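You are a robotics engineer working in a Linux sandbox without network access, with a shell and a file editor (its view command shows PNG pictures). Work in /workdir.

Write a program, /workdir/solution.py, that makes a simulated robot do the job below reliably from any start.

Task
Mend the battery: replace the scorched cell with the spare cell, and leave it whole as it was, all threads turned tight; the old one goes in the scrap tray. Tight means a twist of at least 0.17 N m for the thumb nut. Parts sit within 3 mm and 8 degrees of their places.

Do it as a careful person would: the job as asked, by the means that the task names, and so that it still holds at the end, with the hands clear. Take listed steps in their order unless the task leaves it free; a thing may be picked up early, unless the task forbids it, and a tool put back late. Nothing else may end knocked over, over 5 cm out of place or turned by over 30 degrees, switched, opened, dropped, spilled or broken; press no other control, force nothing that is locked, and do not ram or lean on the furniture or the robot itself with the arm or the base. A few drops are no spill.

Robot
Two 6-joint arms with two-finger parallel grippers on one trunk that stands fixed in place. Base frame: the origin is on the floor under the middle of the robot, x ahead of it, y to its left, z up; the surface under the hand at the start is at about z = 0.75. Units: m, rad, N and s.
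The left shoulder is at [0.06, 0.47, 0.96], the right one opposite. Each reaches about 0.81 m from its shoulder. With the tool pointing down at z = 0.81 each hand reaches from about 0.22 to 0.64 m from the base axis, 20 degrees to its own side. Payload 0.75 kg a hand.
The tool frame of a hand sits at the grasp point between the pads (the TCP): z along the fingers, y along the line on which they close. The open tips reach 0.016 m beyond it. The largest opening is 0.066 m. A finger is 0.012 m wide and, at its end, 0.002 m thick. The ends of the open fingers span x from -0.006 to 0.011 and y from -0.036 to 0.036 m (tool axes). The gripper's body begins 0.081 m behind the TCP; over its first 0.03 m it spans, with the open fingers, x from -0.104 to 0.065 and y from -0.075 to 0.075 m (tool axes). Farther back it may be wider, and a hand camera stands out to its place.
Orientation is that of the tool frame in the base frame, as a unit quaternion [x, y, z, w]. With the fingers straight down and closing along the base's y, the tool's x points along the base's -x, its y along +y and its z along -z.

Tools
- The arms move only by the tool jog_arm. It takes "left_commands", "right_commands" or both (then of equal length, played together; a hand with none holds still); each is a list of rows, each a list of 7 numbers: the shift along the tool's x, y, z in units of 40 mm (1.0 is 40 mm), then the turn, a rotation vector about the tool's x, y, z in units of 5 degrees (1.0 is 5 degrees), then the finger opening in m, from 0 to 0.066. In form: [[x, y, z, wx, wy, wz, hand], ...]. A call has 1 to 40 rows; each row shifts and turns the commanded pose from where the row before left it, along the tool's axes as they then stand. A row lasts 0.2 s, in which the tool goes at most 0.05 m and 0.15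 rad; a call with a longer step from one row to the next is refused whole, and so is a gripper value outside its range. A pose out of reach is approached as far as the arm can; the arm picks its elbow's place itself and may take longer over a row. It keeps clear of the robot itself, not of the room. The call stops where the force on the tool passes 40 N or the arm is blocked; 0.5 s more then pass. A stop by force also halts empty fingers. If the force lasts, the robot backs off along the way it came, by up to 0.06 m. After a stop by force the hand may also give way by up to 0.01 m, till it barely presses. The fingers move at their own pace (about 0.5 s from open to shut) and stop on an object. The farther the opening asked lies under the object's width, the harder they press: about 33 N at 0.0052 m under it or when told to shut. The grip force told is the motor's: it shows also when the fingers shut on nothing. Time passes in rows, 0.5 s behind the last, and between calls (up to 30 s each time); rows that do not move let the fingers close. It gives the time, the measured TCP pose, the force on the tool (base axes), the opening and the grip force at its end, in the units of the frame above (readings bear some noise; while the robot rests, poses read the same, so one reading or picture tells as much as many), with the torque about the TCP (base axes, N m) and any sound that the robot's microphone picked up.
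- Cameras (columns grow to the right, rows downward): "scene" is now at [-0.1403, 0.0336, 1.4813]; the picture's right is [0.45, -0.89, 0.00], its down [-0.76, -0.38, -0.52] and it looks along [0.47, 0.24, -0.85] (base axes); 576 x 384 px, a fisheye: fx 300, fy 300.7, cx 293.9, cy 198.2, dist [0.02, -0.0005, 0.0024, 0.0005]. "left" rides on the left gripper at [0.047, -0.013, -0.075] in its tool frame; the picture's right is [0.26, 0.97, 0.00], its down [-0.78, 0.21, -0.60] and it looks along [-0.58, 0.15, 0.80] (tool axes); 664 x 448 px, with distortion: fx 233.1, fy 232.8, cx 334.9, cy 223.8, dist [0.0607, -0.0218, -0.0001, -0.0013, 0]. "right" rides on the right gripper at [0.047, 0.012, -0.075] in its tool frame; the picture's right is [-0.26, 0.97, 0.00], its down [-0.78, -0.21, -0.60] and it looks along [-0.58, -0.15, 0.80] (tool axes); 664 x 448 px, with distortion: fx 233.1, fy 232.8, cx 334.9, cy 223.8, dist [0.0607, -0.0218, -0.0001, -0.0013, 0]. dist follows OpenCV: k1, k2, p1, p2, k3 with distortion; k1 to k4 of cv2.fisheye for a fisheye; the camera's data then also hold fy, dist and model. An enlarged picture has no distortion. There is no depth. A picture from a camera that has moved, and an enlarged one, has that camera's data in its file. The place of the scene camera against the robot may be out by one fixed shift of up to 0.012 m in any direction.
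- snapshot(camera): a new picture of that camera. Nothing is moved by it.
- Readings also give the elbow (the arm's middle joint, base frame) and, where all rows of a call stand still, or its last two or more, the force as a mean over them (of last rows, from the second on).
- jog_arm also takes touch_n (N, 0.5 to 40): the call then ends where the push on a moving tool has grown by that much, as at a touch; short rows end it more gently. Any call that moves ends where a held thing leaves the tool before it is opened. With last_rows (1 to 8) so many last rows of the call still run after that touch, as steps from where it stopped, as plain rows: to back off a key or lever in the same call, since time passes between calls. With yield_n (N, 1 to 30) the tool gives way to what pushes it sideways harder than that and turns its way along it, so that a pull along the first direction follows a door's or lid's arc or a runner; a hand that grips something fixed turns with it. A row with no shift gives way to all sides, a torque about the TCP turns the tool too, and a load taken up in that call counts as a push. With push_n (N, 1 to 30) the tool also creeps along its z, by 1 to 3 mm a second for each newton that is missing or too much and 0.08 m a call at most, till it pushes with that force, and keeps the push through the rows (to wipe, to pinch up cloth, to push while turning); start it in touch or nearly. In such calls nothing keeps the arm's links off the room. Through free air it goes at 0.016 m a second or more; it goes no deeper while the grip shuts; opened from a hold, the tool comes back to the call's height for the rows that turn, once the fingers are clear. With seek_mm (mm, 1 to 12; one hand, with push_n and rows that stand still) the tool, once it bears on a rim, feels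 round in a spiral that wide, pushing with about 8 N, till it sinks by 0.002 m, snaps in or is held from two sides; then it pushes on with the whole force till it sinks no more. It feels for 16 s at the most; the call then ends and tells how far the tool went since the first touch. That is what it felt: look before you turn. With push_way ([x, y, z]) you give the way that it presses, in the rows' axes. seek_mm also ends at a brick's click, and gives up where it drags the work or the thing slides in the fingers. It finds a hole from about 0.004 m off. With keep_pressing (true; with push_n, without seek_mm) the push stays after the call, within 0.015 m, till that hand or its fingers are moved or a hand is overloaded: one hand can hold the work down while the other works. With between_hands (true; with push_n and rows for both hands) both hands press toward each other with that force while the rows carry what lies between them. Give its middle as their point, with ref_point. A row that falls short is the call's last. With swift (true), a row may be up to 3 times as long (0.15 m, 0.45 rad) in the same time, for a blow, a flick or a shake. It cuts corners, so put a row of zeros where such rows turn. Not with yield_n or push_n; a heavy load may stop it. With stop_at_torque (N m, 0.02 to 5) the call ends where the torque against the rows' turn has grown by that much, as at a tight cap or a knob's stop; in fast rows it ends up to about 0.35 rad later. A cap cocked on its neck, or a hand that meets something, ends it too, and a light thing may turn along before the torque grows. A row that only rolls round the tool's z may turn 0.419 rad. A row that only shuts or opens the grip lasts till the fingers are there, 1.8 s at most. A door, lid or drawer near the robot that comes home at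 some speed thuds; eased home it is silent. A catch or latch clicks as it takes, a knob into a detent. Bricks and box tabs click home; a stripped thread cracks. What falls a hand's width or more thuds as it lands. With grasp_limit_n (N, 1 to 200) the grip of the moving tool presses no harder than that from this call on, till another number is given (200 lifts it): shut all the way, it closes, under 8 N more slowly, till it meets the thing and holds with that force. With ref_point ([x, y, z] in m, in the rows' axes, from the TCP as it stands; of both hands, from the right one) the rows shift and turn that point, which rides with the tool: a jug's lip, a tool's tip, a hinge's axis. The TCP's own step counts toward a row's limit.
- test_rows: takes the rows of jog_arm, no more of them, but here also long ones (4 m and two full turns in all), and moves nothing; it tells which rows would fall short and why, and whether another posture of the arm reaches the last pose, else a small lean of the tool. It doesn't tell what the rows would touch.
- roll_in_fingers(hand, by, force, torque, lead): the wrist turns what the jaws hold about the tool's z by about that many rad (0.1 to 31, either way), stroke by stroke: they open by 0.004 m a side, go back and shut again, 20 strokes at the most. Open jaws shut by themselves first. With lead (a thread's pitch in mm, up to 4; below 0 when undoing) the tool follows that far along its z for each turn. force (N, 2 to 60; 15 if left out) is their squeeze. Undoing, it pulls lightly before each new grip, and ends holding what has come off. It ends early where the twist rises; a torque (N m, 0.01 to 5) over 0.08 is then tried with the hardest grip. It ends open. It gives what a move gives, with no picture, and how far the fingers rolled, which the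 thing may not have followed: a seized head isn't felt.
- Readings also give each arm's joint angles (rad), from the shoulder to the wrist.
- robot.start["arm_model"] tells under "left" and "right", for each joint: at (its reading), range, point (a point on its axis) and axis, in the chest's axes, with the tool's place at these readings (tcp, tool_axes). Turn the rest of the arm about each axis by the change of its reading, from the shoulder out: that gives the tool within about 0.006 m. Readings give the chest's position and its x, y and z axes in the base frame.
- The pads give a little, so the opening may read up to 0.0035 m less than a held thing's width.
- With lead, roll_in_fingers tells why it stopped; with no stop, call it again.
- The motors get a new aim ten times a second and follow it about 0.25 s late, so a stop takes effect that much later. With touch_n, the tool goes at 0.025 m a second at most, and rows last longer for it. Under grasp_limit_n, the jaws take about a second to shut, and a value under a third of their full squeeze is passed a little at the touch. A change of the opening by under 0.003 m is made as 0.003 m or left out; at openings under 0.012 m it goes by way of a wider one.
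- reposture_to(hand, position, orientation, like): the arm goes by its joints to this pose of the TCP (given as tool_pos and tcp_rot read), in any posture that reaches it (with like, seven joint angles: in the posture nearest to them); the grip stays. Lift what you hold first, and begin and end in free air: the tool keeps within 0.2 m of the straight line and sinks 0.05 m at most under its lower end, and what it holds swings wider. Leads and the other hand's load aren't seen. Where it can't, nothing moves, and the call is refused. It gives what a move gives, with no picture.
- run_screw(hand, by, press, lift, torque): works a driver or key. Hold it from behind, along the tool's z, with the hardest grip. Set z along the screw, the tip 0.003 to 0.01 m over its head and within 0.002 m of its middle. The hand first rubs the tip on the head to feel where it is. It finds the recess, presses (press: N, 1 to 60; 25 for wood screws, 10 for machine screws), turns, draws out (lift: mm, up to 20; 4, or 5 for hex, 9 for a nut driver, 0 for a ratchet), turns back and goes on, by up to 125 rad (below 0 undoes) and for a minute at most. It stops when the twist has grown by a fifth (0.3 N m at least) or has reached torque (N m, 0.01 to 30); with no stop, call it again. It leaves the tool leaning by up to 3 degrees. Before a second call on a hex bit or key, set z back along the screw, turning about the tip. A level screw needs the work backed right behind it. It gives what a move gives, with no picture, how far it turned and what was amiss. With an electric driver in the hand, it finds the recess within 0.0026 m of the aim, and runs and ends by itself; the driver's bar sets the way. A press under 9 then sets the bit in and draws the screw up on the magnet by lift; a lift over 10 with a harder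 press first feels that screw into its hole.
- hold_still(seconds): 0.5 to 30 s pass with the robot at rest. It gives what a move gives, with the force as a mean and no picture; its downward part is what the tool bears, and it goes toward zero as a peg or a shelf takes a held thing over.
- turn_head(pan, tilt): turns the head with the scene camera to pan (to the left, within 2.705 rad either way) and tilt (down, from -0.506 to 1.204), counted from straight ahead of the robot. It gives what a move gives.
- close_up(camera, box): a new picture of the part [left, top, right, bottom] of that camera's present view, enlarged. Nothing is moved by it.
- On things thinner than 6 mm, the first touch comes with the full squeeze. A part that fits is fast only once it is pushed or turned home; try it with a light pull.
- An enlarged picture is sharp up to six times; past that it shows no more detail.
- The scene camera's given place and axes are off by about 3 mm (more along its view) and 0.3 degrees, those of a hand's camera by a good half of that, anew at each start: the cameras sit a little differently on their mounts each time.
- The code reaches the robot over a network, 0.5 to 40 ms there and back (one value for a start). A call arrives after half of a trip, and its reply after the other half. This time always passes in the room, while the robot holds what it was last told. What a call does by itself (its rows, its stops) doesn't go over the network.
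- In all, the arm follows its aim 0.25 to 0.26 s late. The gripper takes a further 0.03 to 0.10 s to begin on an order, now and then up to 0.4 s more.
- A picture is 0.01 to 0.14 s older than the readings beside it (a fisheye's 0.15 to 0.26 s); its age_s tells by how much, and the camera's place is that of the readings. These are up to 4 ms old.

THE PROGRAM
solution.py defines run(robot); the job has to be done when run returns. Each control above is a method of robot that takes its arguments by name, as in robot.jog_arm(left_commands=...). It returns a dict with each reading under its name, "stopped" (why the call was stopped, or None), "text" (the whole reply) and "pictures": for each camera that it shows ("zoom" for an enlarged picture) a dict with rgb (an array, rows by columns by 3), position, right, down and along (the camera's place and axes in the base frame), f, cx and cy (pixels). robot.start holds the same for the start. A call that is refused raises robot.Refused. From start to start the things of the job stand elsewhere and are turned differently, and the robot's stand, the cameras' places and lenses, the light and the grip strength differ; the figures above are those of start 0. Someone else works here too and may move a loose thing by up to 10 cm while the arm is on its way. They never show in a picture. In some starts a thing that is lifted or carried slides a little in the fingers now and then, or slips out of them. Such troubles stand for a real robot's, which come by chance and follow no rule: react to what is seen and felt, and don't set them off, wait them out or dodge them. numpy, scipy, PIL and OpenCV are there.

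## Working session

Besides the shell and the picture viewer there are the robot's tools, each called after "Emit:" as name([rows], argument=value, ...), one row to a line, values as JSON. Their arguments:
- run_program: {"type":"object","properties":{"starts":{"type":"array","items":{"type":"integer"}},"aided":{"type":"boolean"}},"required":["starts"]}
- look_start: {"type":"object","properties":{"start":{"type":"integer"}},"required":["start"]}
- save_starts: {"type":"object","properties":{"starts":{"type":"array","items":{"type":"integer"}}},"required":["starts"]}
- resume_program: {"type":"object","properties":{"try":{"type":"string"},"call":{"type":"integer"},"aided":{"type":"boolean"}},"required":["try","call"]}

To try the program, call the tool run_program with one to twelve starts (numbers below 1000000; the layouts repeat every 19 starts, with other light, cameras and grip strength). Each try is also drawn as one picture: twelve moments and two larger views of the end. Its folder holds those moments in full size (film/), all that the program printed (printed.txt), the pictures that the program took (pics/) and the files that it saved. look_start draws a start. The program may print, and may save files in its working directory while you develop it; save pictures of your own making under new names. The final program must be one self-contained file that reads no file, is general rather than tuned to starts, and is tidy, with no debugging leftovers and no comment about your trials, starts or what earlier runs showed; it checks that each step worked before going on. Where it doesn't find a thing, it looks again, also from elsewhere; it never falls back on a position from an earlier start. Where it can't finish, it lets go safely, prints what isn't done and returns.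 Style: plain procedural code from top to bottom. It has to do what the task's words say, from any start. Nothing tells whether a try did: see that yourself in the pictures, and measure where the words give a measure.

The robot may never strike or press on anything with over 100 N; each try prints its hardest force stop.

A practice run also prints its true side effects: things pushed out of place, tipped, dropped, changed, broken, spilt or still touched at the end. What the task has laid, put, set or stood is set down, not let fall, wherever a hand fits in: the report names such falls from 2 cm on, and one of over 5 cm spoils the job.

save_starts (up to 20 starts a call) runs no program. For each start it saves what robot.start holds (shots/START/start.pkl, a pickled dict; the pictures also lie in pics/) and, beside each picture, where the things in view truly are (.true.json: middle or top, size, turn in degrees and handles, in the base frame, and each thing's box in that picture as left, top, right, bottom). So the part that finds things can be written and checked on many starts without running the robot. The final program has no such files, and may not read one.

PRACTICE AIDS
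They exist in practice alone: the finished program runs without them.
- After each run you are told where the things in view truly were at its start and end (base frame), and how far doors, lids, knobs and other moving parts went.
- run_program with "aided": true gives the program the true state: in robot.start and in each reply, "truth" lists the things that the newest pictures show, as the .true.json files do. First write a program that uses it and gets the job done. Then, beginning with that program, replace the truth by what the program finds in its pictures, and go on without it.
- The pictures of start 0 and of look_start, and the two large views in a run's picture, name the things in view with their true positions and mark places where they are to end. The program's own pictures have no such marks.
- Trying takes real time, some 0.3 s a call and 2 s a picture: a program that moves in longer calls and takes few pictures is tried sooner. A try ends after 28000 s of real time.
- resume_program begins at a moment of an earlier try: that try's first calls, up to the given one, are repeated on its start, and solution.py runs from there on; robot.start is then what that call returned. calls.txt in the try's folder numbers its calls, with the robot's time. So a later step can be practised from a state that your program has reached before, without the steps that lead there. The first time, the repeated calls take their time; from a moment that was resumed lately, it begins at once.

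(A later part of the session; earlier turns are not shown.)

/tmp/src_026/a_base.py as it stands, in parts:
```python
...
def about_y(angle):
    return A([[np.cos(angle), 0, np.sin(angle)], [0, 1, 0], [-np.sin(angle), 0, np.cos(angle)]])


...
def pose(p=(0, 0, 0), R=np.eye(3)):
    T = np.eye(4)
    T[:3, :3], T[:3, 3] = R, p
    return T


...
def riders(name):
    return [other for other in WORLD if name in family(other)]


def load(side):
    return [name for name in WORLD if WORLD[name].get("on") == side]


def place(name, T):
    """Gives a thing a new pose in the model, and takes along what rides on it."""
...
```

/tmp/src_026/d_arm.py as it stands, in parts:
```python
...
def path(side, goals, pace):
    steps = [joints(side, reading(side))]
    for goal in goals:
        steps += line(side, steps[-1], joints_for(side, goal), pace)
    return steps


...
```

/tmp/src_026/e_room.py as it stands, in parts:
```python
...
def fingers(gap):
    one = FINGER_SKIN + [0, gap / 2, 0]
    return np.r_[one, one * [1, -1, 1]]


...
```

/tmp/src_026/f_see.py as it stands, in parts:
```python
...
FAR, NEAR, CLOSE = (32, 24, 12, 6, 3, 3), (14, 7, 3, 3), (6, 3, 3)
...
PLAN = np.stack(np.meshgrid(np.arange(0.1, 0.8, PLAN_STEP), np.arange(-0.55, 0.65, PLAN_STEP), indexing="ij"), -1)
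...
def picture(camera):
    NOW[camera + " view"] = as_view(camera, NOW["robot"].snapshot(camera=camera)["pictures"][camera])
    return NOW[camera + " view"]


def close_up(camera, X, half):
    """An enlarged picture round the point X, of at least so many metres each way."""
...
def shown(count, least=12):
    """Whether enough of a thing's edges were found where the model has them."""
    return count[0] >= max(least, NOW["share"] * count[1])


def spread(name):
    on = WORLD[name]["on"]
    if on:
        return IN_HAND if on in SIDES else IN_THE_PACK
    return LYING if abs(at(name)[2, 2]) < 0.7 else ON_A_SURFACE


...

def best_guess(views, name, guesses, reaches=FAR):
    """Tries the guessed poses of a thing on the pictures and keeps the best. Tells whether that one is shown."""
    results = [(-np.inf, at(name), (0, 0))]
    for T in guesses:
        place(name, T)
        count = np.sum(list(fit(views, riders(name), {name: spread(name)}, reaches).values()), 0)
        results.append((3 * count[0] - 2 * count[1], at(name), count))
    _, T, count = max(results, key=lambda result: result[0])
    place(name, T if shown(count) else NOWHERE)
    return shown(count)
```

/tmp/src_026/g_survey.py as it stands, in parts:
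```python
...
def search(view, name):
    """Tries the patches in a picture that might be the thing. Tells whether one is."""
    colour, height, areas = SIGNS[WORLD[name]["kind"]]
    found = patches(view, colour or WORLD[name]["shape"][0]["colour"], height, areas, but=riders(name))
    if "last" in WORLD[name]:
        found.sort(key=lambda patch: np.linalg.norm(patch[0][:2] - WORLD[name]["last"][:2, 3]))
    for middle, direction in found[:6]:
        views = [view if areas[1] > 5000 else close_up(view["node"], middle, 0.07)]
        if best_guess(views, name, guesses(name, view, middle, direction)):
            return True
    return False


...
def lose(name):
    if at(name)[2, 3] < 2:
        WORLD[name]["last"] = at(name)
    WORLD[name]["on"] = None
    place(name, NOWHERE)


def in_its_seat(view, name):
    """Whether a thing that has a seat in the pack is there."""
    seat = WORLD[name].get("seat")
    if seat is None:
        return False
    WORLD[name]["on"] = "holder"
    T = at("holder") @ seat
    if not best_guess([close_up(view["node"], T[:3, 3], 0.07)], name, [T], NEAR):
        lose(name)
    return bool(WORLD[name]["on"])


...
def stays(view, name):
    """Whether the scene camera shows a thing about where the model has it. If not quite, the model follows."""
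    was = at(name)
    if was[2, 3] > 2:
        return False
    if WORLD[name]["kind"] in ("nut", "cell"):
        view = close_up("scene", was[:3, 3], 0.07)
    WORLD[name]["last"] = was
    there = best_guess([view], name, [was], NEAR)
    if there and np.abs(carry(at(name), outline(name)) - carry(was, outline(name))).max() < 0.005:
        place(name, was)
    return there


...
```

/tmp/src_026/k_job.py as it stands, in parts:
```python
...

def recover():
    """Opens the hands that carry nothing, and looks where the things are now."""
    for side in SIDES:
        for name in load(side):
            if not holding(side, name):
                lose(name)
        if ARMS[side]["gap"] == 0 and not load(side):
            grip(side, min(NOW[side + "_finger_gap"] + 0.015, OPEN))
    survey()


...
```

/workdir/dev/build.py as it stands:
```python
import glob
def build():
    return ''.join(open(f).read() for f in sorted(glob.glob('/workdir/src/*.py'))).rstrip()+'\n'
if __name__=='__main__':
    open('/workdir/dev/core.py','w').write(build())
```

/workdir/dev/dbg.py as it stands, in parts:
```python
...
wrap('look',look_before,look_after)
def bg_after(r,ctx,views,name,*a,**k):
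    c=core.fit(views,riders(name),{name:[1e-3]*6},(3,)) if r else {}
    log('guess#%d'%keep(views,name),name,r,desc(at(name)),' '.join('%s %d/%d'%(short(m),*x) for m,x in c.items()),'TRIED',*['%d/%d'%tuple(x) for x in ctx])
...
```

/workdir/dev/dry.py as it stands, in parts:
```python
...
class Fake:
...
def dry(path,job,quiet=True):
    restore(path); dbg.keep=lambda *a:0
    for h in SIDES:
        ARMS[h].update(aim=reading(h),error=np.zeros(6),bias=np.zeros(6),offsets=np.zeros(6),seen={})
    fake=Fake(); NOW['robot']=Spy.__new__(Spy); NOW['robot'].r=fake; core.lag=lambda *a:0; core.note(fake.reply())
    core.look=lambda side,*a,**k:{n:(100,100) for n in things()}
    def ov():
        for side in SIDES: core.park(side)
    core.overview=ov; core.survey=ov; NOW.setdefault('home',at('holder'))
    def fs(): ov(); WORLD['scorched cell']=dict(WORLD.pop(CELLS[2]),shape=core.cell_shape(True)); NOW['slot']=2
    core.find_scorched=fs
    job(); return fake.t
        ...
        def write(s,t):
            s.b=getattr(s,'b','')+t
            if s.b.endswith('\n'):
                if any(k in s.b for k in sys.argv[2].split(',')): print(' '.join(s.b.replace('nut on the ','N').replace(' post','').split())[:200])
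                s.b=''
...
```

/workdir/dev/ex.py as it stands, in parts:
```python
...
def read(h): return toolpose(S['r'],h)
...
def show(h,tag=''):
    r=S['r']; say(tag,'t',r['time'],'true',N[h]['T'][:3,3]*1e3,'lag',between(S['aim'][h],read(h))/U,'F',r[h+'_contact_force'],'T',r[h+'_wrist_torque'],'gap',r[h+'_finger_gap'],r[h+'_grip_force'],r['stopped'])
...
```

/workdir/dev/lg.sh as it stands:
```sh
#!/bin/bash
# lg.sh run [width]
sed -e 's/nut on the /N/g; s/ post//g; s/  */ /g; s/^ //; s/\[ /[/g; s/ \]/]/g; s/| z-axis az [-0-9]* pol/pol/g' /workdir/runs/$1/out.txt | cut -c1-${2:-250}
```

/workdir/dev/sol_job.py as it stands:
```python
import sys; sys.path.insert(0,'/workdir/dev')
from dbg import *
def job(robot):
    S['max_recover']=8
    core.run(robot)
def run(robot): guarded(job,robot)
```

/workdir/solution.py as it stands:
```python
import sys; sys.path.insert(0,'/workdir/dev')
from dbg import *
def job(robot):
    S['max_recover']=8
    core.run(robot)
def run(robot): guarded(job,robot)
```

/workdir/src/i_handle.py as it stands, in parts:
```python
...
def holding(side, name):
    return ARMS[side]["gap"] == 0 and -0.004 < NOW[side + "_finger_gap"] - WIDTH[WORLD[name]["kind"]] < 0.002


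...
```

```bash
cd /workdir && python - <<'E'
def sub(f,a,b):
    s=open('src/'+f).read(); assert s.count(a)==1,(f,a,s.count(a)); open('src/'+f,'w').write(s.replace(a,b))
sub('f_see.py','''    results = [(-np.inf, at(name), (0, 0))]
    for T in guesses:
        place(name, T)
        count = np.sum(list(fit(views, riders(name), {name: spread(name)}, reaches).values()), 0)
        results.append((3 * count[0] - 2 * count[1], at(name), count))
    _, T, count = max(results, key=lambda result: result[0])
    place(name, T if shown(count) else NOWHERE)
    return shown(count)
''','''    def attempt(T, view, reaches):
        place(name, T)
        found, sought = np.sum(list(fit([view], riders(name), {name: spread(name)}, reaches).values()), 0)
        return found / (sought + 20), (found, sought), at(name)

    share, count, T = max((attempt(T, view, reaches) for T in guesses), key=lambda result: result[0])
    # Glare may wash the colours out. Then nearly all of the outline has to show.
    there = shown(count) or share > 0.22 and attempt(T, dict(view, close=True), CLOSE)[0] > 0.7
    place(name, T if there else NOWHERE)
    return there
''')
sub('f_see.py','''def best_guess(views, name, guesses, reaches=FAR):
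    """Tries the guessed poses of a thing on the pictures and keeps the best.''','''def best_guess(view, name, guesses, reaches=FAR):
    """Tries the guessed poses of a thing on a picture and keeps the best.''')
sub('g_survey.py','''        views = [view if areas[1] > 5000 else close_up(view["node"], middle, 0.07)]
        if best_guess(views, name,''','''        detail = view if areas[1] > 5000 else close_up(view["node"], middle, 0.07)
        if best_guess(detail, name,''')
sub('g_survey.py','best_guess([close_up(view["node"], T[:3, 3], 0.07)], name','best_guess(close_up(view["node"], T[:3, 3], 0.07), name')
sub('g_survey.py','best_guess([view], name, [was]','best_guess(view, name, [was]')
sub('k_job.py','''def recover():
    """Opens the hands that carry nothing, and looks where the things are now."""
    for side in SIDES:
        for name in load(side):
            if not holding(side, name):
                lose(name)
''','''def find_in_hand(side, name):
    """Measures a thing anew that may have slid or swung in the fingers."""
    was, pads = at(name), at(side) @ pose(A(PAD) * MM)
    swung = [pads @ pose(R=about_y(angle * DEG)) @ inv(pads) @ was for angle in range(-36, 37, 12)]
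    if not best_guess(dict(picture(side), close=True), name, swung):
        place(name, was)


def recover():
    """Opens the hands that carry nothing, and looks where the things are now."""
    for side in SIDES:
        for name in load(side):
            if holding(side, name):
                find_in_hand(side, name)
            else:
                lose(name)
''')
s=open('dev/dbg.py').read()
s=s.replace('''def bg_after(r,ctx,views,name,*a,**k):
''','''def bg_after(r,ctx,view,name,*a,**k):
    views=[view]
''')
open('dev/dbg.py','w').write(s)
E
export OMP_NUM_THREADS=1; ls runs/02[26]*/cp_found.pkl runs/01[3-6]*/cp_found.pkl | sed 's/runs.//; s/.cp_found.pkl//' | tr '\n' ' '
cat > /tmp/dry1.sh <<'E'
#!/bin/bash
cd /workdir; echo "$1: $(python dev/dry.py runs/$1/cp_found.pkl PLAN,PRINT 2>&1 | awk '/PLAN/{ if($4=="scorched"||$4=="spare") printf "%s-%s ", $4,$7; next} {print}' | tail -3 | tr '\n' ' ')"
E
chmod +x /tmp/dry1.sh; ls -d runs/02[26]* | sed 's/runs.//' | grep -v start38 | timeout 570 xargs -P2 -n1 /tmp/dry1.sh
```

```text
014_start1 014_start12 014_start6 015_start1 015_start10 015_start17 016_start1 016_start10 016_start14 016_start17 016_start4 022_start21 022_start24 022_start25 022_start26 022_start27 022_start28 022_start31 022_start32 022_start34 022_start37 026_start39 026_start41 026_start42 026_start44 026_start45 026_start47 026_start48 026_start49 026_start50 026_start53 026_start55 022_start19:     st=pickle.load(open(path,'rb')); ARMS.update(st['arms']); NOW.update(st['now']); S['calls']=st['calls']                    ~~~~^^^^^^^^^^^ FileNotFoundError: [Errno 2] No such file or directory: 'runs/022_start19/cp_found.pkl' 
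022_start22:     st=pickle.load(open(path,'rb')); ARMS.update(st['arms']); NOW.update(st['now']); S['calls']=st['calls']                    ~~~~^^^^^^^^^^^ FileNotFoundError: [Errno 2] No such file or directory: 'runs/022_start22/cp_found.pkl' 
022_start21:            ~^^^^^^^^   File "core_used.py", line 1305, in set_down core.Mishap: the nut on the black post does not go down into its place 
022_start24:            ~^^^^^^^^   File "core_used.py", line 1305, in set_down core.Mishap: the nut on the black post does not go down into its place 
022_start25:            ~^^^^^^^^   File "core_used.py", line 1305, in set_down core.Mishap: the nut on the black post does not go down into its place 
022_start27:            ~^^^^^^^^   File "core_used.py", line 1305, in set_down core.Mishap: the nut on the black post does not go down into its place 
022_start26:            ~^^^^^^^^   File "core_used.py", line 1305, in set_down core.Mishap: the nut on the black post does not go down into its place 
022_start31:            ~^^^^^^^^   File "core_used.py", line 1305, in set_down core.Mishap: the nut on the black post does not go down into its place 
022_start28:            ~^^^^^^^^   File "core_used.py", line 1305, in set_down core.Mishap: the nut on the black post does not go down into its place 
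022_start32:            ~^^^^^^^^   File "core_used.py", line 1305, in set_down core.Mishap: the nut on the black post does not go down into its place 
022_start37:            ~^^^^^^^^   File "core_used.py", line 1305, in set_down core.Mishap: the nut on the black post does not go down into its place 
026_start39:            ~^^^^^^^^   File "core_used.py", line 1305, in set_down core.Mishap: the nut on the black post does not go down into its place 
022_start34:            ~^^^^^^^^   File "core_used.py", line 1305, in set_down core.Mishap: the nut on the black post does not go down into its place 
026_start41:            ~^^^^^^^^   File "core_used.py", line 1305, in set_down core.Mishap: the nut on the black post does not go down into its place 
026_start42:            ~^^^^^^^^   File "core_used.py", line 1305, in set_down core.Mishap: the nut on the black post does not go down into its place 
026_start44:            ~^^^^^^^^   File "core_used.py", line 1305, in set_down core.Mishap: the nut on the black post does not go down into its place 
026_start45:            ~^^^^^^^^   File "core_used.py", line 1305, in set_down core.Mishap: the nut on the black post does not go down into its place 
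026_start48:            ~^^^^^^^^   File "core_used.py", line 1305, in set_down core.Mishap: the nut on the black post does not go down into its place 
026_start47:            ~^^^^^^^^   File "core_used.py", line 1305, in set_down core.Mishap: the nut on the black post does not go down into its place 
026_start49:            ~^^^^^^^^   File "core_used.py", line 1305, in set_down core.Mishap: the nut on the black post does not go down into its place 
026_start53:            ~^^^^^^^^   File "core_used.py", line 1305, in set_down core.Mishap: the nut on the black post does not go down into its place 
026_start50:            ~^^^^^^^^   File "core_used.py", line 1305, in set_down core.Mishap: the nut on the black post does not go down into its place 
026_start55:            ~^^^^^^^^   File "core_used.py", line 1305, in set_down core.Mishap: the nut on the black post does not go down into its place 
```

```bash
cd /workdir && sed -i "s/    core.find_scorched=fs/    core.find_scorched=fs; core.FITS['nut'][2]=0.004/" dev/dry.py && export OMP_NUM_THREADS=1; ls runs/02[26]*/cp_found.pkl | sed 's/runs.//; s/.cp_found.pkl//' | timeout 570 xargs -P2 -n1 /tmp/dry1.sh | cut -c1-200
```

```text
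022_start21:            ~^^^^^^^^   File "core_used.py", line 1305, in set_down core.Mishap: the nut on the red post does not go down into its place 
022_start24: scorched-right scorched-left spare-left spare-right time 850.5000000000473 calls 351 cpu 17.967715162 
022_start25: scorched-right scorched-left spare-right spare-right time 482.5999999999864 calls 278 cpu 18.888620405 
022_start26: scorched-right scorched-left spare-left spare-left spare-right time 531.2999999999879 calls 293 cpu 33.153764555 
022_start27: scorched-right scorched-left spare-right time 497.4999999999855 calls 271 cpu 16.263387772 
022_start31: scorched-right scorched-left spare-left spare-left spare-right time 515.9999999999854 calls 290 cpu 40.987777573 
022_start28: scorched-right scorched-left spare-left spare-left spare-right time 528.4999999999876 calls 293 cpu 42.343212059 
022_start32: scorched-right scorched-left spare-right time 468.9999999999869 calls 268 cpu 15.209546405 
022_start37:            ~^^^^^^^^   File "core_used.py", line 1305, in set_down core.Mishap: the nut on the red post does not go down into its place 
022_start34: scorched-right scorched-left spare-right spare-left spare-right time 519.799999999986 calls 292 cpu 43.850446532 
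026_start39: scorched-right scorched-left spare-right time 485.8999999999861 calls 269 cpu 16.171454085 
026_start41: scorched-right scorched-left spare-right time 486.4999999999861 calls 269 cpu 14.138131231 
026_start42: scorched-left scorched-left spare-right time 485.999999999986 calls 268 cpu 14.573493545 
026_start44: scorched-right scorched-left spare-right spare-right time 488.19999999998606 calls 278 cpu 19.443911599 
026_start45: scorched-right scorched-left spare-left spare-left spare-right time 536.2999999999889 calls 295 cpu 32.73506329 
026_start48:            ~^^^^^^^^   File "core_used.py", line 1305, in set_down core.Mishap: the nut on the red post does not go down into its place 
026_start49: scorched-right scorched-left spare-right time 473.4999999999867 calls 269 cpu 13.199091996 
026_start47: scorched-right scorched-left spare-left spare-left spare-right time 529.6999999999879 calls 293 cpu 44.309291954 
026_start53: scorched-right scorched-left spare-right spare-left spare-right time 519.599999999986 calls 294 cpu 38.238321225 
026_start50: scorched-right scorched-left spare-left spare-left spare-right time 514.5999999999854 calls 290 cpu 42.062678551 
026_start55:            ~^^^^^^^^   File "core_used.py", line 1305, in set_down core.Mishap: the nut on the red post does not go down into its place 
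```

```bash
cd /workdir && cp dev/sol_job.py solution.py && python -c "
import sys; sys.path.insert(0,'dev')
import build; compile(build.build(),'x','exec')"
```

```text
(no output)
```

Emit:
run_program(starts=[38,41,44,48,59,62,65,70,71,73,74,75])

```text
start 38: the program ran to its end; ended at 622 s after 541 calls; force stops 0; side effects: none; picture: runs/027_start38/film.png
truly, at the start (base frame, m): lithium cell middle [0.4, -0.091, 0.798], turned -90.0 degrees; spare cell middle [0.316, 0.106, 0.788], turned -173.0 degrees; lithium cell middle [0.4, -0.167, 0.798], turned -90.0 degrees; contact board middle [0.4, -0.11, 0.842], turned -90.0 degrees; pack cover middle [0.4, -0.11, 0.837], turned -90.0 degrees; thumb nut middle [0.4, -0.022, 0.848], turned -90.0 degrees; thumb nut middle [0.4, -0.198, 0.848], turned -90.0 degrees; scorched cell middle [0.4, -0.129, 0.798], turned -90.0 degrees; scrap top [0.329, 0.251, 0.754], turned -89.0 degrees; battery pack holder middle [0.4, -0.11, 0.801], turned -90.0 degrees; repair board middle [0.38, -0.08, 0.76], turned -90.0 degrees; scrap tray middle [0.329, 0.251, 0.764], turned -89.0 degrees; table tennis ball middle [0.637, -0.18, 0.816], turned -90.0 degrees; small plastic cup middle [0.637, -0.18, 0.774], turned -90.0 degrees; taped wire joint middle [0.591, -0.004, 0.755], turned -104.0 degrees; barrel power plug middle [0.57, 0.047, 0.761], turned -124.0 degrees
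truly, at the end (base frame, m): contact board middle [0.406, -0.108, 0.842], turned -88.0 degrees; pack cover middle [0.406, -0.108, 0.837], turned -88.0 degrees; thumb nut middle [0.403, -0.02, 0.848], turned 57.0 degrees; thumb nut middle [0.408, -0.196, 0.848], turned -127.0 degrees; scorched cell middle [0.332, 0.248, 0.763], turned -180.0 degrees; scrap top [0.329, 0.251, 0.754], turned -89.0 degrees; battery pack leaflet middle [0.345, -0.516, 0.883], turned -92.0 degrees; scrap tray middle [0.329, 0.251, 0.764], turned -89.0 degrees; battery pack holder middle [0.405, -0.108, 0.801], turned -88.0 degrees; repair board middle [0.381, -0.078, 0.76], turned -90.0 degrees
truly, parts that move: bench power switch turns from -10 (shut) to 10 (open) degrees: 10 at the start, 10 to 10 on the way, 10 at the end

start 41: the program ran to its end; ended at 656 s after 551 calls; force stops 0; side effects: none; picture: runs/027_start41/film.png
truly, at the start (base frame, m): lithium cell middle [0.4, -0.041, 0.798], turned -90.0 degrees; spare cell middle [0.329, -0.061, 0.788], turned -70.0 degrees; lithium cell middle [0.4, -0.117, 0.798], turned -90.0 degrees; contact board middle [0.4, -0.06, 0.842], turned -90.0 degrees; pack cover middle [0.4, -0.06, 0.837], turned -90.0 degrees; thumb nut middle [0.4, 0.028, 0.848], turned -90.0 degrees; thumb nut middle [0.4, -0.148, 0.848], turned -90.0 degrees; scorched cell middle [0.4, -0.079, 0.798], turned -90.0 degrees; scrap top [0.384, 0.299, 0.754], turned -81.0 degrees; battery pack holder middle [0.4, -0.06, 0.801], turned -90.0 degrees; repair board middle [0.38, -0.03, 0.76], turned -90.0 degrees; table tennis ball middle [0.637, -0.13, 0.816], turned -90.0 degrees; scrap tray middle [0.384, 0.299, 0.764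], turned -81.0 degrees; small plastic cup middle [0.637, -0.13, 0.774], turned -90.0 degrees; yellow link wire middle [0.631, -0.044, 0.755]; taped wire joint middle [0.591, 0.046, 0.755], turned -104.0 degrees
truly, at the end (base frame, m): contact board middle [0.398, -0.057, 0.842], turned -89.0 degrees; pack cover middle [0.397, -0.057, 0.837], turned -89.0 degrees; thumb nut middle [0.396, 0.031, 0.848], turned -90.0 degrees; thumb nut middle [0.399, -0.145, 0.848], turned -92.0 degrees; scorched cell middle [0.384, 0.298, 0.763], turned -171.0 degrees; scrap top [0.384, 0.299, 0.754], turned -81.0 degrees; battery pack leaflet middle [0.389, -0.523, 0.883], turned -89.0 degrees; scrap tray middle [0.384, 0.299, 0.764], turned -81.0 degrees; battery pack holder middle [0.398, -0.057, 0.801], turned -89.0 degrees
truly, parts that move: bench power switch turns from -10 (shut) to 10 (open) degrees: 10 at the start, 10 to 10 on the way, 10 at the end

start 44: the program ran to its end; ended at 652 s after 595 calls; force stops 0; side effects: none; picture: runs/027_start44/film.png
truly, at the start (base frame, m): spare cell middle [0.419, -0.296, 0.782], turned -159.0 degrees; contact board middle [0.35, -0.16, 0.842], turned -90.0 degrees; pack cover middle [0.35, -0.16, 0.837], turned -90.0 degrees; thumb nut middle [0.35, -0.072, 0.848], turned -90.0 degrees; thumb nut middle [0.35, -0.248, 0.848], turned -90.0 degrees; scrap top [0.331, 0.215, 0.754], turned -77.0 degrees; repair board middle [0.33, -0.13, 0.76], turned -90.0 degrees; battery pack holder middle [0.35, -0.16, 0.801], turned -90.0 degrees; barrel power plug middle [0.52, -0.003, 0.761], turned -124.0 degrees; barrel power jack middle [0.546, -0.021, 0.76], turned -124.0 degrees; taped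 wire joint middle [0.541, -0.054, 0.755], turned -104.0 degrees; scrap tray middle [0.331, 0.215, 0.764], turned -77.0 degrees; red spare wire middle [0.58, -0.016, 0.759]; orange extension wire middle [0.584, -0.017, 0.76]; brown extension wire middle [0.585, -0.019, 0.76]; motor power cord middle [0.513, 0.192, 0.758]
truly, at the end (base frame, m): contact board middle [0.351, -0.156, 0.842], turned -89.0 degrees; pack cover middle [0.351, -0.156, 0.837], turned -89.0 degrees; thumb nut middle [0.349, -0.069, 0.848], turned 68.0 degrees; thumb nut middle [0.353, -0.245, 0.848], turned 8.0 degrees; scorched cell middle [0.328, 0.216, 0.763], turned 12.0 degrees; scrap top [0.331, 0.215, 0.754], turned -77.0 degrees; scrap tray middle [0.331, 0.215, 0.764], turned -77.0 degrees; battery pack leaflet middle [0.312, -0.584, 0.883], turned -83.0 degrees; battery pack holder middle [0.351, -0.157, 0.801], turned -89.0 degrees; repair board middle [0.331, -0.129, 0.76], turned -90.0 degrees; table tennis ball middle [0.587, -0.23, 0.816], turned -90.0 degrees; motor power cord middle [0.513, 0.192, 0.758]; motor power adapter middle [0.597, 0.394, 0.799], turned -90.0 degrees
truly, parts that move: bench power switch turns from -10 (shut) to 10 (open) degrees: 10 at the start, 10 to 10 on the way, 10 at the end
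Trouble: the board slipped out.

start 48: the program ran to its end; ended at 746 s after 552 calls; force stops 0; side effects: none; picture: runs/027_start48/film.png
truly, at the start (base frame, m): lithium cell middle [0.45, -0.053, 0.798], turned -90.0 degrees; lithium cell middle [0.45, -0.091, 0.798], turned -90.0 degrees; spare cell middle [0.464, 0.154, 0.759], turned 180.0 degrees; lithium cell middle [0.45, -0.167, 0.798], turned -90.0 degrees; contact board middle [0.45, -0.11, 0.842], turned -90.0 degrees; pack cover middle [0.45, -0.11, 0.837], turned -90.0 degrees; thumb nut middle [0.45, -0.022, 0.848], turned -90.0 degrees; thumb nut middle [0.45, -0.198, 0.848], turned -90.0 degrees; scorched cell middle [0.45, -0.129, 0.798], turned -90.0 degrees; scrap top [0.403, 0.262, 0.754], turned -96.0 degrees; scrap tray middle [0.403, 0.262, 0.764], turned -96.0 degrees; battery pack holder middle [0.45, -0.11, 0.801], turned -90.0 degrees; repair board middle [0.43, -0.08, 0.76], turned -90.0 degrees; barrel power plug middle [0.62, 0.047, 0.761], turned -124.0 degrees; motor power cord middle [0.613, 0.242, 0.758]; barrel power jack middle [0.646, 0.029, 0.76], turned -124.0 degrees
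truly, at the end (base frame, m): spare cell middle [0.448, -0.128, 0.798], turned 93.0 degrees; lithium cell middle [0.449, -0.165, 0.798], turned -88.0 degrees; contact board middle [0.447, -0.108, 0.842], turned -88.0 degrees; pack cover middle [0.447, -0.109, 0.837], turned -88.0 degrees; thumb nut middle [0.389, 0.057, 0.762], turned -134.0 degrees; thumb nut middle [0.381, -0.181, 0.762], turned 33.0 degrees; scorched cell middle [0.405, 0.26, 0.763], turned 173.0 degrees; scrap top [0.403, 0.262, 0.754], turned -96.0 degrees; scrap tray middle [0.403, 0.262, 0.764], turned -96.0 degrees; battery pack leaflet middle [0.442, -0.525, 0.883], turned -92.0 degrees; battery pack holder middle [0.447, -0.109, 0.801], turned -87.0 degrees
Trouble: the nut on the black post has been moved.
Trouble: the nut on the black post is not where it was thought to be.
Trouble: the nut on the black post is not where it was thought to be.
Trouble: the nut on the black post is not where it was thought to be.
Trouble: the nut on the black post is not where it was thought to be.
Trouble: the nut on the black post is not where it was thought to be.
Trouble: the nut on the black post is not where it was thought to be.
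Gave up, as it went wrong too often. Not done: put on and tighten the nut on the black post; put on and tighten the nut on the red post.

start 59: the program ran to its end; ended at 1084 s after 730 calls; force stops 0; side effects: none; picture: runs/027_start59/film.png
truly, at the start (base frame, m): lithium cell middle [0.45, -0.003, 0.798], turned -90.0 degrees; lithium cell middle [0.45, -0.041, 0.798], turned -90.0 degrees; spare cell middle [0.452, 0.113, 0.788], turned 120.0 degrees; lithium cell middle [0.45, -0.117, 0.798], turned -90.0 degrees; contact board middle [0.45, -0.06, 0.842], turned -90.0 degrees; pack cover middle [0.45, -0.06, 0.837], turned -90.0 degrees; thumb nut middle [0.45, 0.028, 0.848], turned -90.0 degrees; thumb nut middle [0.45, -0.148, 0.848], turned -90.0 degrees; scorched cell middle [0.45, -0.079, 0.798], turned -90.0 degrees; scrap top [0.375, 0.27, 0.754], turned -96.0 degrees; battery pack holder middle [0.45, -0.06, 0.801], turned -90.0 degrees; repair board middle [0.43, -0.03, 0.76], turned -90.0 degrees; scrap tray middle [0.375, 0.27, 0.764], turned -96.0 degrees; table tennis ball middle [0.687, -0.13, 0.816], turned -90.0 degrees; battery pack leaflet middle [0.429, -0.467, 0.883], turned -96.0 degrees; barrel power plug middle [0.62, 0.097, 0.761], turned -124.0 degrees
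truly, at the end (base frame, m): lithium cell middle [0.452, -0.115, 0.798], turned -87.0 degrees; contact board middle [0.449, -0.058, 0.842], turned -87.0 degrees; pack cover middle [0.449, -0.058, 0.837], turned -87.0 degrees; thumb nut middle [0.444, 0.029, 0.848], turned -5.0 degrees; thumb nut middle [0.453, -0.146, 0.848], turned -106.0 degrees; scorched cell middle [0.373, 0.27, 0.763], turned 174.0 degrees; scrap top [0.375, 0.27, 0.754], turned -96.0 degrees; battery pack leaflet middle [0.429, -0.467, 0.883], turned -96.0 degrees; scrap tray middle [0.375, 0.27, 0.764], turned -96.0 degrees

start 62: the program ran to its end; ended at 1156 s after 781 calls; force stops 0; side effects: none; picture: runs/027_start62/film.png
truly, at the start (base frame, m): lithium cell middle [0.45, -0.003, 0.798], turned -90.0 degrees; lithium cell middle [0.45, -0.041, 0.798], turned -90.0 degrees; spare cell middle [0.462, 0.115, 0.788], turned -81.0 degrees; lithium cell middle [0.45, -0.117, 0.798], turned -90.0 degrees; contact board middle [0.45, -0.06, 0.842], turned -90.0 degrees; pack cover middle [0.45, -0.06, 0.837], turned -90.0 degrees; thumb nut middle [0.45, 0.028, 0.848], turned -90.0 degrees; thumb nut middle [0.45, -0.148, 0.848], turned -90.0 degrees; scorched cell middle [0.45, -0.079, 0.798], turned -90.0 degrees; scrap top [0.397, 0.284, 0.754], turned -99.0 degrees; battery pack holder middle [0.45, -0.06, 0.801], turned -90.0 degrees; repair board middle [0.43, -0.03, 0.76], turned -90.0 degrees; scrap tray middle [0.397, 0.284, 0.764], turned -99.0 degrees; table tennis ball middle [0.687, -0.13, 0.816], turned -90.0 degrees; battery pack leaflet middle [0.435, -0.468, 0.883], turned -87.0 degrees; small plastic cup middle [0.687, -0.13, 0.774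], turned -90.0 degrees
truly, at the end (base frame, m): lithium cell middle [0.443, -0.003, 0.798], turned -85.0 degrees; lithium cell middle [0.454, -0.116, 0.798], turned -84.0 degrees; contact board middle [0.448, -0.06, 0.842], turned -85.0 degrees; pack cover middle [0.448, -0.06, 0.837], turned -85.0 degrees; thumb nut middle [0.441, 0.028, 0.848], turned -16.0 degrees; thumb nut middle [0.456, -0.147, 0.848], turned 11.0 degrees; scorched cell middle [0.389, 0.283, 0.763], turned 172.0 degrees; scrap top [0.397, 0.284, 0.754], turned -98.0 degrees; battery pack leaflet middle [0.435, -0.468, 0.883], turned -87.0 degrees; scrap tray middle [0.397, 0.284, 0.764], turned -98.0 degrees

start 65: the program ran to its end; ended at 399 s after 253 calls; force stops 0; side effects: none; picture: runs/027_start65/film.png
truly, at the start (base frame, m): spare cell middle [0.317, 0.079, 0.788], turned 47.0 degrees; contact board middle [0.4, -0.01, 0.842], turned -90.0 degrees; pack cover middle [0.4, -0.01, 0.837], turned -90.0 degrees; thumb nut middle [0.4, 0.078, 0.848], turned -90.0 degrees; thumb nut middle [0.4, -0.098, 0.848], turned -90.0 degrees; scrap top [0.331, 0.344, 0.754], turned -78.0 degrees; battery pack holder middle [0.4, -0.01, 0.801], turned -90.0 degrees; repair board middle [0.38, 0.02, 0.76], turned -90.0 degrees; scrap tray middle [0.331, 0.344, 0.764], turned -78.0 degrees; table tennis ball middle [0.637, -0.08, 0.816], turned -90.0 degrees; small plastic cup middle [0.637, -0.08, 0.774], turned -90.0 degrees; yellow link wire middle [0.631, 0.006, 0.755]; motor power cord middle [0.563, 0.342, 0.758]; white return wire middle [0.638, 0.028, 0.754]; barrel power jack middle [0.596, 0.129, 0.76], turned -124.0 degrees; battery pack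 leaflet middle [0.395, -0.467, 0.883], turned -91.0 degrees
truly, at the end (base frame, m): lithium cell middle [0.399, 0.047, 0.798], turned -89.0 degrees; lithium cell middle [0.4, 0.009, 0.798], turned -89.0 degrees; spare cell middle [0.317, 0.079, 0.788], turned 47.0 degrees; contact board middle [0.4, -0.01, 0.842], turned -89.0 degrees; pack cover middle [0.4, -0.01, 0.837], turned -89.0 degrees; thumb nut middle [0.346, 0.144, 0.762], turned 171.0 degrees; thumb nut middle [0.26, -0.087, 0.756], turned -164.0 degrees; scorched cell middle [0.4, -0.029, 0.798], turned -89.0 degrees; scrap top [0.331, 0.344, 0.754], turned -78.0 degrees; battery pack leaflet middle [0.395, -0.467, 0.883], turned -91.0 degrees; scrap tray middle [0.331, 0.344, 0.764], turned -78.0 degrees
Trouble: the board slipped out.
Trouble: the scorched cell is not where it was thought to be.
Trouble: the scorched cell is not where it was thought to be.
Trouble: the holder has been moved.
Trouble: the scorched cell is not where it was thought to be.
Trouble: the scorched cell is not where it was thought to be.
Trouble: the scorched cell is not where it was thought to be.
Gave up, as it went wrong too often. Not done: lay the scorched cell in the tray; put in the spare cell; put the lid on; put on and tighten the nut on the black post; put on and tighten the nut on the red post.

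start 70: the program ran to its end; ended at 645 s after 534 calls; force stops 0; side effects: none; picture: runs/027_start70/film.png
truly, at the start (base frame, m): lithium cell middle [0.4, -0.153, 0.798], turned -90.0 degrees; lithium cell middle [0.4, -0.191, 0.798], turned -90.0 degrees; spare cell middle [0.432, -0.04, 0.788], turned -29.0 degrees; lithium cell middle [0.4, -0.267, 0.798], turned -90.0 degrees; contact board middle [0.4, -0.21, 0.842], turned -90.0 degrees; pack cover middle [0.4, -0.21, 0.837], turned -90.0 degrees; thumb nut middle [0.4, -0.122, 0.848], turned -90.0 degrees; thumb nut middle [0.4, -0.298, 0.848], turned -90.0 degrees; scorched cell middle [0.4, -0.229, 0.798], turned -90.0 degrees; scrap top [0.398, 0.142, 0.754], turned -85.0 degrees; scrap tray middle [0.398, 0.142, 0.764], turned -85.0 degrees; battery pack holder middle [0.4, -0.21, 0.801], turned -90.0 degrees; repair board middle [0.38, -0.18, 0.76], turned -90.0 degrees; motor power cord middle [0.563, 0.142, 0.758]; barrel power plug middle [0.57, -0.053, 0.761], turned -124.0 degrees
truly, at the end (base frame, m): lithium cell middle [0.4, -0.19, 0.798], turned -89.0 degrees; spare cell middle [0.4, -0.228, 0.798], turned 12.0 degrees; lithium cell middle [0.401, -0.266, 0.798], turned -89.0 degrees; contact board middle [0.4, -0.209, 0.842], turned -89.0 degrees; pack cover middle [0.4, -0.209, 0.837], turned -89.0 degrees; thumb nut middle [0.399, -0.121, 0.848], turned -71.0 degrees; thumb nut middle [0.401, -0.297, 0.848], turned -4.0 degrees; scorched cell middle [0.399, 0.139, 0.763], turned 5.0 degrees; scrap top [0.398, 0.142, 0.754], turned -85.0 degrees; battery pack holder middle [0.4, -0.209, 0.801], turned -89.0 degrees; repair board middle [0.381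, -0.179, 0.76], turned -90.0 degrees; battery pack leaflet middle [0.384, -0.613, 0.883], turned -93.0 degrees; scrap tray middle [0.398, 0.142, 0.764], turned -85.0 degrees
truly, parts that move: bench power switch turns from -10 (shut) to 10 (open) degrees: 10 at the start, 10 to 10 on the way, 10 at the end

start 71: the program ran to its end; ended at 610 s after 520 calls; force stops 0; side effects: none; picture: runs/027_start71/film.png
truly, at the start (base frame, m): spare cell middle [0.366, -0.012, 0.788], turned 66.0 degrees; contact board middle [0.4, -0.16, 0.842], turned -90.0 degrees; pack cover middle [0.4, -0.16, 0.837], turned -90.0 degrees; thumb nut middle [0.4, -0.072, 0.848], turned -90.0 degrees; thumb nut middle [0.4, -0.248, 0.848], turned -90.0 degrees; scrap top [0.352, 0.167, 0.754], turned -69.0 degrees; scrap tray middle [0.352, 0.167, 0.764], turned -69.0 degrees; table tennis ball middle [0.637, -0.23, 0.816], turned -90.0 degrees; repair board middle [0.38, -0.13, 0.76], turned -90.0 degrees; battery pack holder middle [0.4, -0.16, 0.801], turned -90.0 degrees; barrel power plug middle [0.57, -0.003, 0.761], turned -124.0 degrees; table tennis ball middle [0.615, -0.495, 0.774], turned -90.0 degrees; small plastic cup middle [0.637, -0.23, 0.774], turned -90.0 degrees; motor power cord middle [0.563, 0.192, 0.758]; barrel power jack middle [0.596, -0.021, 0.76], turned -124.0 degrees; battery pack leaflet middle [0.365, -0.625, 0.883], turned -88.0 degrees
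truly, at the end (base frame, m): spare cell middle [0.402, -0.174, 0.798], turned 84.0 degrees; lithium cell middle [0.402, -0.212, 0.798], turned -89.0 degrees; contact board middle [0.401, -0.155, 0.842], turned -89.0 degrees; pack cover middle [0.401, -0.155, 0.837], turned -89.0 degrees; thumb nut middle [0.399, -0.068, 0.848], turned 20.0 degrees; thumb nut middle [0.403, -0.244, 0.848], turned -174.0 degrees; scorched cell middle [0.346, 0.178, 0.763], turned -159.0 degrees; scrap top [0.352, 0.167, 0.754], turned -69.0 degrees; scrap tray middle [0.352, 0.167, 0.764], turned -69.0 degrees; battery pack holder middle [0.401, -0.156, 0.801], turned -89.0 degrees; battery pack leaflet middle [0.365, -0.625, 0.883], turned -88.0 degrees; repair board middle [0.381, -0.128, 0.76], turned -90.0 degrees
truly, parts that move: bench power switch turns from -10 (shut) to 10 (open) degrees: 10 at the start, 10 to 10 on the way, 10 at the end; motor shaft turns from 0 (shut) to 360 (open) degrees: 0 at the start, 0 to 0 on the way, 0 at the end

start 73: the program ran to its end; ended at 651 s after 583 calls; force stops 0; side effects: none; picture: runs/027_start73/film.png
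truly, at the start (base frame, m): lithium cell middle [0.45, -0.103, 0.798], turned -90.0 degrees; lithium cell middle [0.45, -0.141, 0.798], turned -90.0 degrees; spare cell middle [0.461, 0.045, 0.788], turned -17.0 degrees; lithium cell middle [0.45, -0.217, 0.798], turned -90.0 degrees; contact board middle [0.45, -0.16, 0.842], turned -90.0 degrees; pack cover middle [0.45, -0.16, 0.837], turned -90.0 degrees; thumb nut middle [0.45, -0.072, 0.848], turned -90.0 degrees; thumb nut middle [0.45, -0.248, 0.848], turned -90.0 degrees; scorched cell middle [0.45, -0.179, 0.798], turned -90.0 degrees; scrap top [0.393, 0.189, 0.754], turned -73.0 degrees; battery pack holder middle [0.45, -0.16, 0.801], turned -90.0 degrees; repair board middle [0.43, -0.13, 0.76], turned -90.0 degrees; scrap tray middle [0.393, 0.189, 0.764], turned -73.0 degrees; table tennis ball middle [0.687, -0.23, 0.816], turned -90.0 degrees; small plastic cup middle [0.687, -0.23, 0.774], turned -90.0 degrees; taped wire joint middle [0.641, -0.054, 0.755], turned -104.0 degrees
truly, at the end (base frame, m): lithium cell middle [0.452, -0.139, 0.798], turned -87.0 degrees; spare cell middle [0.454, -0.177, 0.798], turned 32.0 degrees; lithium cell middle [0.456, -0.214, 0.798], turned -87.0 degrees; contact board middle [0.453, -0.157, 0.842], turned -87.0 degrees; pack cover middle [0.453, -0.157, 0.837], turned -87.0 degrees; thumb nut middle [0.448, -0.07, 0.848], turned 9.0 degrees; thumb nut middle [0.458, -0.246, 0.848], turned -171.0 degrees; scorched cell middle [0.392, 0.187, 0.763], turned 17.0 degrees; scrap top [0.393, 0.189, 0.754], turned -73.0 degrees; scrap tray middle [0.393, 0.189, 0.764], turned -73.0 degrees; battery pack leaflet middle [0.411, -0.592, 0.883], turned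 -94.0 degrees; battery pack holder middle [0.453, -0.158, 0.801], turned -87.0 degrees; repair board middle [0.43, -0.129, 0.76], turned -90.0 degrees

start 74: the program ran to its end; ended at 353 s after 225 calls; force stops 4, the hardest at 43 N; side effects: bp base was pushed out of place; picture: runs/027_start74/film.png
truly, at the start (base frame, m): spare cell middle [0.39, 0.052, 0.782], turned -13.0 degrees; contact board middle [0.5, -0.11, 0.842], turned -90.0 degrees; pack cover middle [0.5, -0.11, 0.837], turned -90.0 degrees; thumb nut middle [0.5, -0.022, 0.848], turned -90.0 degrees; thumb nut middle [0.5, -0.198, 0.848], turned -90.0 degrees; scrap top [0.476, 0.214, 0.754], turned -79.0 degrees; battery pack leaflet middle [0.484, -0.579, 0.883], turned -91.0 degrees; scrap tray middle [0.476, 0.214, 0.764], turned -79.0 degrees; cleaning cloth middle [0.45, -0.918, 0.753], its own corners [[0.342, -0.827, 0.756], [0.357, -1.025, 0.754], [0.556, -1.009, 0.753], [0.541, -0.81, 0.753]], 100% lying open; repair board middle [0.48, -0.08, 0.76], turned -90.0 degrees; battery pack holder middle [0.5, -0.11, 0.801], turned -90.0 degrees; barrel power plug middle [0.67, 0.047, 0.761], turned -124.0 degrees
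truly, at the end (base frame, m): lithium cell middle [0.359, -0.096, 0.795], turned -43.0 degrees; spare cell middle [0.376, 0.068, 0.782], turned -40.0 degrees; contact board middle [0.403, -0.131, 0.84], turned -37.0 degrees; pack cover middle [0.404, -0.131, 0.835], turned -37.0 degrees; thumb nut middle [0.333, -0.078, 0.847], turned -64.0 degrees; thumb nut middle [0.474, -0.184, 0.848], turned -36.0 degrees; scrap top [0.476, 0.214, 0.754], turned -79.0 degrees; scrap tray middle [0.476, 0.214, 0.764], turned -79.0 degrees; battery pack holder middle [0.405, -0.131, 0.799], turned -37.0 degrees; battery pack leaflet middle [0.484, -0.579, 0.883], turned -91.0 degrees
Trouble: the right arm was stopped on its way: stopped in row 14 (right hand): the force on the tool passed its limit at 43 N (the readings are from after the stop); the commanded pose is now the measured one.
Trouble: the right arm was stopped on its way: stopped in row 8 (right hand): the force on the tool passed its limit at 40 N (the readings are from after the stop); the commanded pose is now the measured one.
Trouble: the right arm was stopped on its way: stopped in row 7 (right hand): the force on the tool passed its limit at 40 N (the readings are from after the stop); the commanded pose is now the measured one.
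Gave up, as the holder was not found. Not done: take off the nut on the red post; take off the nut on the black post; take off the lid; find the scorched cell; lay the scorched cell in the tray; put in the spare cell; put the lid on; put on and tighten the nut on the black post; put on and tighten the nut on the red post.
Trouble: the right arm was stopped on its way: stopped in row 20 (right hand): the force on the tool passed its limit at 40 N (the readings are from after the stop); the commanded pose is now the measured one.

start 75: the program ran to its end; ended at 1044 s after 676 calls; force stops 0; side effects: none; picture: runs/027_start75/film.png
truly, at the start (base frame, m): lithium cell middle [0.45, -0.053, 0.798], turned -90.0 degrees; lithium cell middle [0.45, -0.091, 0.798], turned -90.0 degrees; spare cell middle [0.389, 0.035, 0.788], turned 174.0 degrees; lithium cell middle [0.45, -0.167, 0.798], turned -90.0 degrees; contact board middle [0.45, -0.11, 0.842], turned -90.0 degrees; pack cover middle [0.45, -0.11, 0.837], turned -90.0 degrees; thumb nut middle [0.45, -0.022, 0.848], turned -90.0 degrees; thumb nut middle [0.45, -0.198, 0.848], turned -90.0 degrees; scorched cell middle [0.45, -0.129, 0.798], turned -90.0 degrees; scrap top [0.453, 0.251, 0.754], turned -86.0 degrees; battery pack holder middle [0.45, -0.11, 0.801], turned -90.0 degrees; repair board middle [0.43, -0.08, 0.76], turned -90.0 degrees; scrap tray middle [0.453, 0.251, 0.764], turned -86.0 degrees; barrel power plug middle [0.62, 0.047, 0.761], turned -124.0 degrees; motor power cord middle [0.613, 0.242, 0.758]; barrel power jack middle [0.646, 0.029, 0.76], turned -124.0 degrees
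truly, at the end (base frame, m): spare cell middle [0.448, -0.123, 0.798], turned -151.0 degrees; lithium cell middle [0.451, -0.161, 0.798], turned -88.0 degrees; contact board middle [0.448, -0.104, 0.842], turned -86.0 degrees; pack cover middle [0.448, -0.105, 0.837], turned -86.0 degrees; thumb nut middle [0.442, -0.016, 0.848], turned -76.0 degrees; thumb nut middle [0.453, -0.192, 0.848], turned -116.0 degrees; scorched cell middle [0.455, 0.251, 0.763], turned -176.0 degrees; scrap top [0.453, 0.251, 0.754], turned -86.0 degrees; battery pack leaflet middle [0.436, -0.552, 0.883], turned -84.0 degrees; scrap tray middle [0.453, 0.251, 0.764], turned -86.0 degrees; battery pack holder middle [0.447, -0.104, 0.801], turned -86.0 degrees
```

```bash
cd /workdir; dev/lg.sh 027_start65 230 | awk '/STEP take_off_the_lid/{p=1} p' | grep -v "^[0-9]* [0-9.]* move" | head -60
```

```text
185 241.8 STEP take_off_the_lid
185 241.8 PLAN board 30 right from (402.3 -12.9 860.8 yaw 0 lean -10 q [56 58 45 -8 72 59]) to mat (332.4 -72.0 785.8 yaw 0 lean -10 q [59 47 80 -11 48 67]) True cpu 0.2
185 241.8 REACH right board
185 241.8 travel right (402.3 -12.9 900.8 yaw 0 lean -10 q [56 56 40 -8 78 58])
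187 246.6 look#46 right d [-0.7 1.6 -0. -0.2 -0.7 0.3] board[0.4 0.2 0.8 0. 0.1 -0.] | mat 54/55 holder 334/497 board 106/117 cover 93/96
189 247.9 look#47 right d [0.6 -0.1 0. -0. 0.2 -0.1] | mat 53/53 holder 317/493 board 106/116 cover 92/95
192 249.9 look#48 right d [0.3 0.1 -0.5 -0.1 0.1 -0.1] | mat 28/29 holder 412/529 board 227/240 cover 106/125
199 257.1 grip right 0 F [-0.7 -0.4 0.4] Tz -0.05 gap 24.9
199 257.1 LIFT board
200 257.1 STOPPED jog_arm stopped in row 6 (right hand): the held thing left the tool; the commanded pose is now the measured one
200 259.2 PRINT Trouble: the board slipped out.
200 259.2 RECOVER
201 260.6 grip right 0.015 F [5.6 7.3 1.3] Tz 0.03 gap 15.1
201 260.6 travel right (256.6 -332.3 1090.0 yaw 35 lean -0 q [34 -10 95 1 96 0])
204 265.8 guess#49 mat True (382.3 17.7 756.0 pol 0.0, x az -0.4) mat 282/297 TRIED 282/297
204 265.8 guess#50 holder True (403.0 -12.3 756.0 pol 0.0, x az 0.5) holder 551/696 first 4/100 second 6/38 third 0/100 fourth 5/35 TRIED 566/969
205 265.8 guess#51 Nred True (348.8 141.0 756.0 pol 0.0, x az 160.2) Nred 60/60 TRIED 60/60
206 265.8 guess#52 Nblack True (262.8 -88.7 750.0 pol 0.0, x az -120.2) Nblack 61/61 TRIED 61/61
206 265.8 guess#53 tray True (334.7 340.3 750.0 pol 0.0, x az 102.0) tray 46/46 TRIED 46/46
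207 265.8 guess#54 spare cell True (319.8 76.1 788.5 pol 0.0, x az 23.9) spare 148/162 TRIED 146/162
207 265.8 guess#55 board True (467.5 -25.4 756.0 pol 0.0, x az 0.7) board 1/29 cover 55/68 TRIED 58/97
207 265.8 CHECKPOINT take_off_the_lid calls 207
207 265.8 STEP find_scorched
210 265.8 CHECKPOINT find_scorched calls 210
210 265.8 STEP scrap_the_old_cell
210 265.8 PLAN scorched cell 18 right from (402.9 -29.2 826.2 yaw 75 lean -0 q [52 62 44 1 75 -22]) to mat (337.2 -37.8 816.5 yaw 60 lean -0 q [57 52 64 1 64 -2]) False cpu 9.4
210 265.8 REACH right scorched cell
210 265.8 travel right (402.9 -29.2 866.2 yaw 75 lean -0 q [52 59 40 1 81 -22])
212 282.1 look#56 right d [-0.2 -5.6 11.2 -1.1 -1.4 0.2] holder[1.1 -0.9 0. 0. 0. 0.4] board[-22.6 -1.8 -0. -0. 0. 0.8] | mat 30/110 holder 46/176 first 1/78 second 10/38 fourth 0/12 board 0/104 cover 50/75 tray 26/26 scorched 11/
212 282.1 PRINT Trouble: the scorched cell is not where it was thought to be.
212 282.1 RECOVER
212 282.1 travel right (256.6 -332.3 1090.0 yaw 35 lean -0 q [33 -9 95 2 95 0])
215 288.2 guess#57 mat True (382.3 17.7 756.0 pol 0.0, x az -0.4) mat 282/285 TRIED 281/285
215 288.2 guess#58 holder True (402.9 -12.3 756.0 pol 0.0, x az 0.4) holder 556/692 first 4/95 second 6/38 fourth 6/37 scorched 7/71 TRIED 577/933
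215 288.2 guess#59 board False (0.0 0.0 9000.0 pol 0.0, x az 0.0) TRIED 13/49
216 288.2 guess#60 Nred True (348.8 141.0 756.0 pol 0.0, x az 160.2) Nred 60/60 TRIED 60/60
217 288.2 guess#61 Nblack True (262.8 -88.7 750.0 pol 0.0, x az -120.1) Nblack 61/61 TRIED 61/61
217 288.2 guess#62 tray True (334.7 340.3 750.0 pol 0.0, x az 102.0) tray 46/46 TRIED 46/46
218 288.2 guess#63 spare cell True (319.8 76.1 788.5 pol 0.0, x az 25.2) spare 146/163 TRIED 146/161
218 288.2 guess#64 board True (467.5 -25.4 756.0 pol 0.0, x az 0.7) board 1/29 cover 54/67 TRIED 55/96
218 288.2 PLAN scorched cell 18 right from (403.5 -32.1 826.4 yaw 90 lean -10 q [49 57 56 10 61 -43]) to mat (336.2 -39.7 816.8 yaw 60 lean -10 q [56 48 75 4 47 -4]) False cpu 8.4
218 288.2 REACH right scorched cell
218 288.2 travel right (403.5 -32.1 866.4 yaw 90 lean -10 q [49 54 53 10 66 -42])
220 303.4 look#65 right d [-2.1 0.7 -0.7 0.5 -0.9 0.2] holder[-1.1 7.1 0. -0. 0. -0.] board[-26.2 0.2 -0. 0. -0. 0.9] Nred[-0.6 0.8 0. 0. 0. 0.2] tray[-1. -3.6 -0. -0. -0. 1.] scorched[0. 0.1 0.6 -0. 0. -0.] | mat 60/137 holder 42
220 303.4 PRINT Trouble: the scorched cell is not where it was thought to be.
220 303.4 RECOVER
220 303.4 travel right (256.6 -332.3 1090.0 yaw 35 lean -0 q [32 -7 93 3 96 -1])
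223 309.7 guess#66 mat True (382.3 17.7 756.0 pol 0.0, x az -0.4) mat 280/284 TRIED 279/284
223 309.7 guess#67 holder True (402.9 -12.3 756.0 pol 0.0, x az 0.4) holder 550/701 first 4/97 second 6/38 fourth 6/37 scorched 8/72 TRIED 574/944
223 309.7 guess#68 board False (0.0 0.0 9000.0 pol 0.0, x az -0.0) TRIED 12/50
224 309.7 guess#69 Nred True (348.8 141.1 756.0 pol 0.0, x az 160.1) Nred 60/60 TRIED 60/60
225 309.7 guess#70 Nblack True (262.8 -88.7 750.0 pol 0.0, x az -120.2) Nblack 61/61 TRIED 61/61
225 309.7 guess#71 tray True (334.7 340.3 750.0 pol 0.0, x az 102.0) tray 46/46 TRIED 46/46
226 309.7 guess#72 spare cell True (319.8 76.1 788.5 pol 0.0, x az 24.8) spare 147/164 TRIED 146/163
226 309.7 guess#73 board True (467.5 -25.4 756.0 pol 0.0, x az 0.7) board 1/29 cover 55/68 TRIED 58/97
226 309.7 PLAN scorched cell 18 left from (403.1 -29.5 826.9 yaw -90 lean -20 q [-51 60 50 -17 55 42]) to mat (407.1 139.5 816.6 yaw -60 lean -20 q [-40 37 94 -15 30 26]) False cpu 8.7
226 309.7 REACH left scorched cell
226 309.7 travel left (403.1 -29.5 866.9 yaw -90 lean -20 q [-51 57 47 -16 61 40])
228 324.6 look#74 left d [1.8 1.4 1.6 -0.2 0.4 0.2] holder[-2. 0.2 -0. 0. -0. 1.] Nblack[-0.6 -0.8 0. -0. 0. 0.2] | mat 27/55 holder 23/145 second 0/31 fourth 1/42 board 0/122 cover 0/61 Nblack 61/62 scorched 42/76
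228 324.6 PRINT Trouble: the holder has been moved.
```

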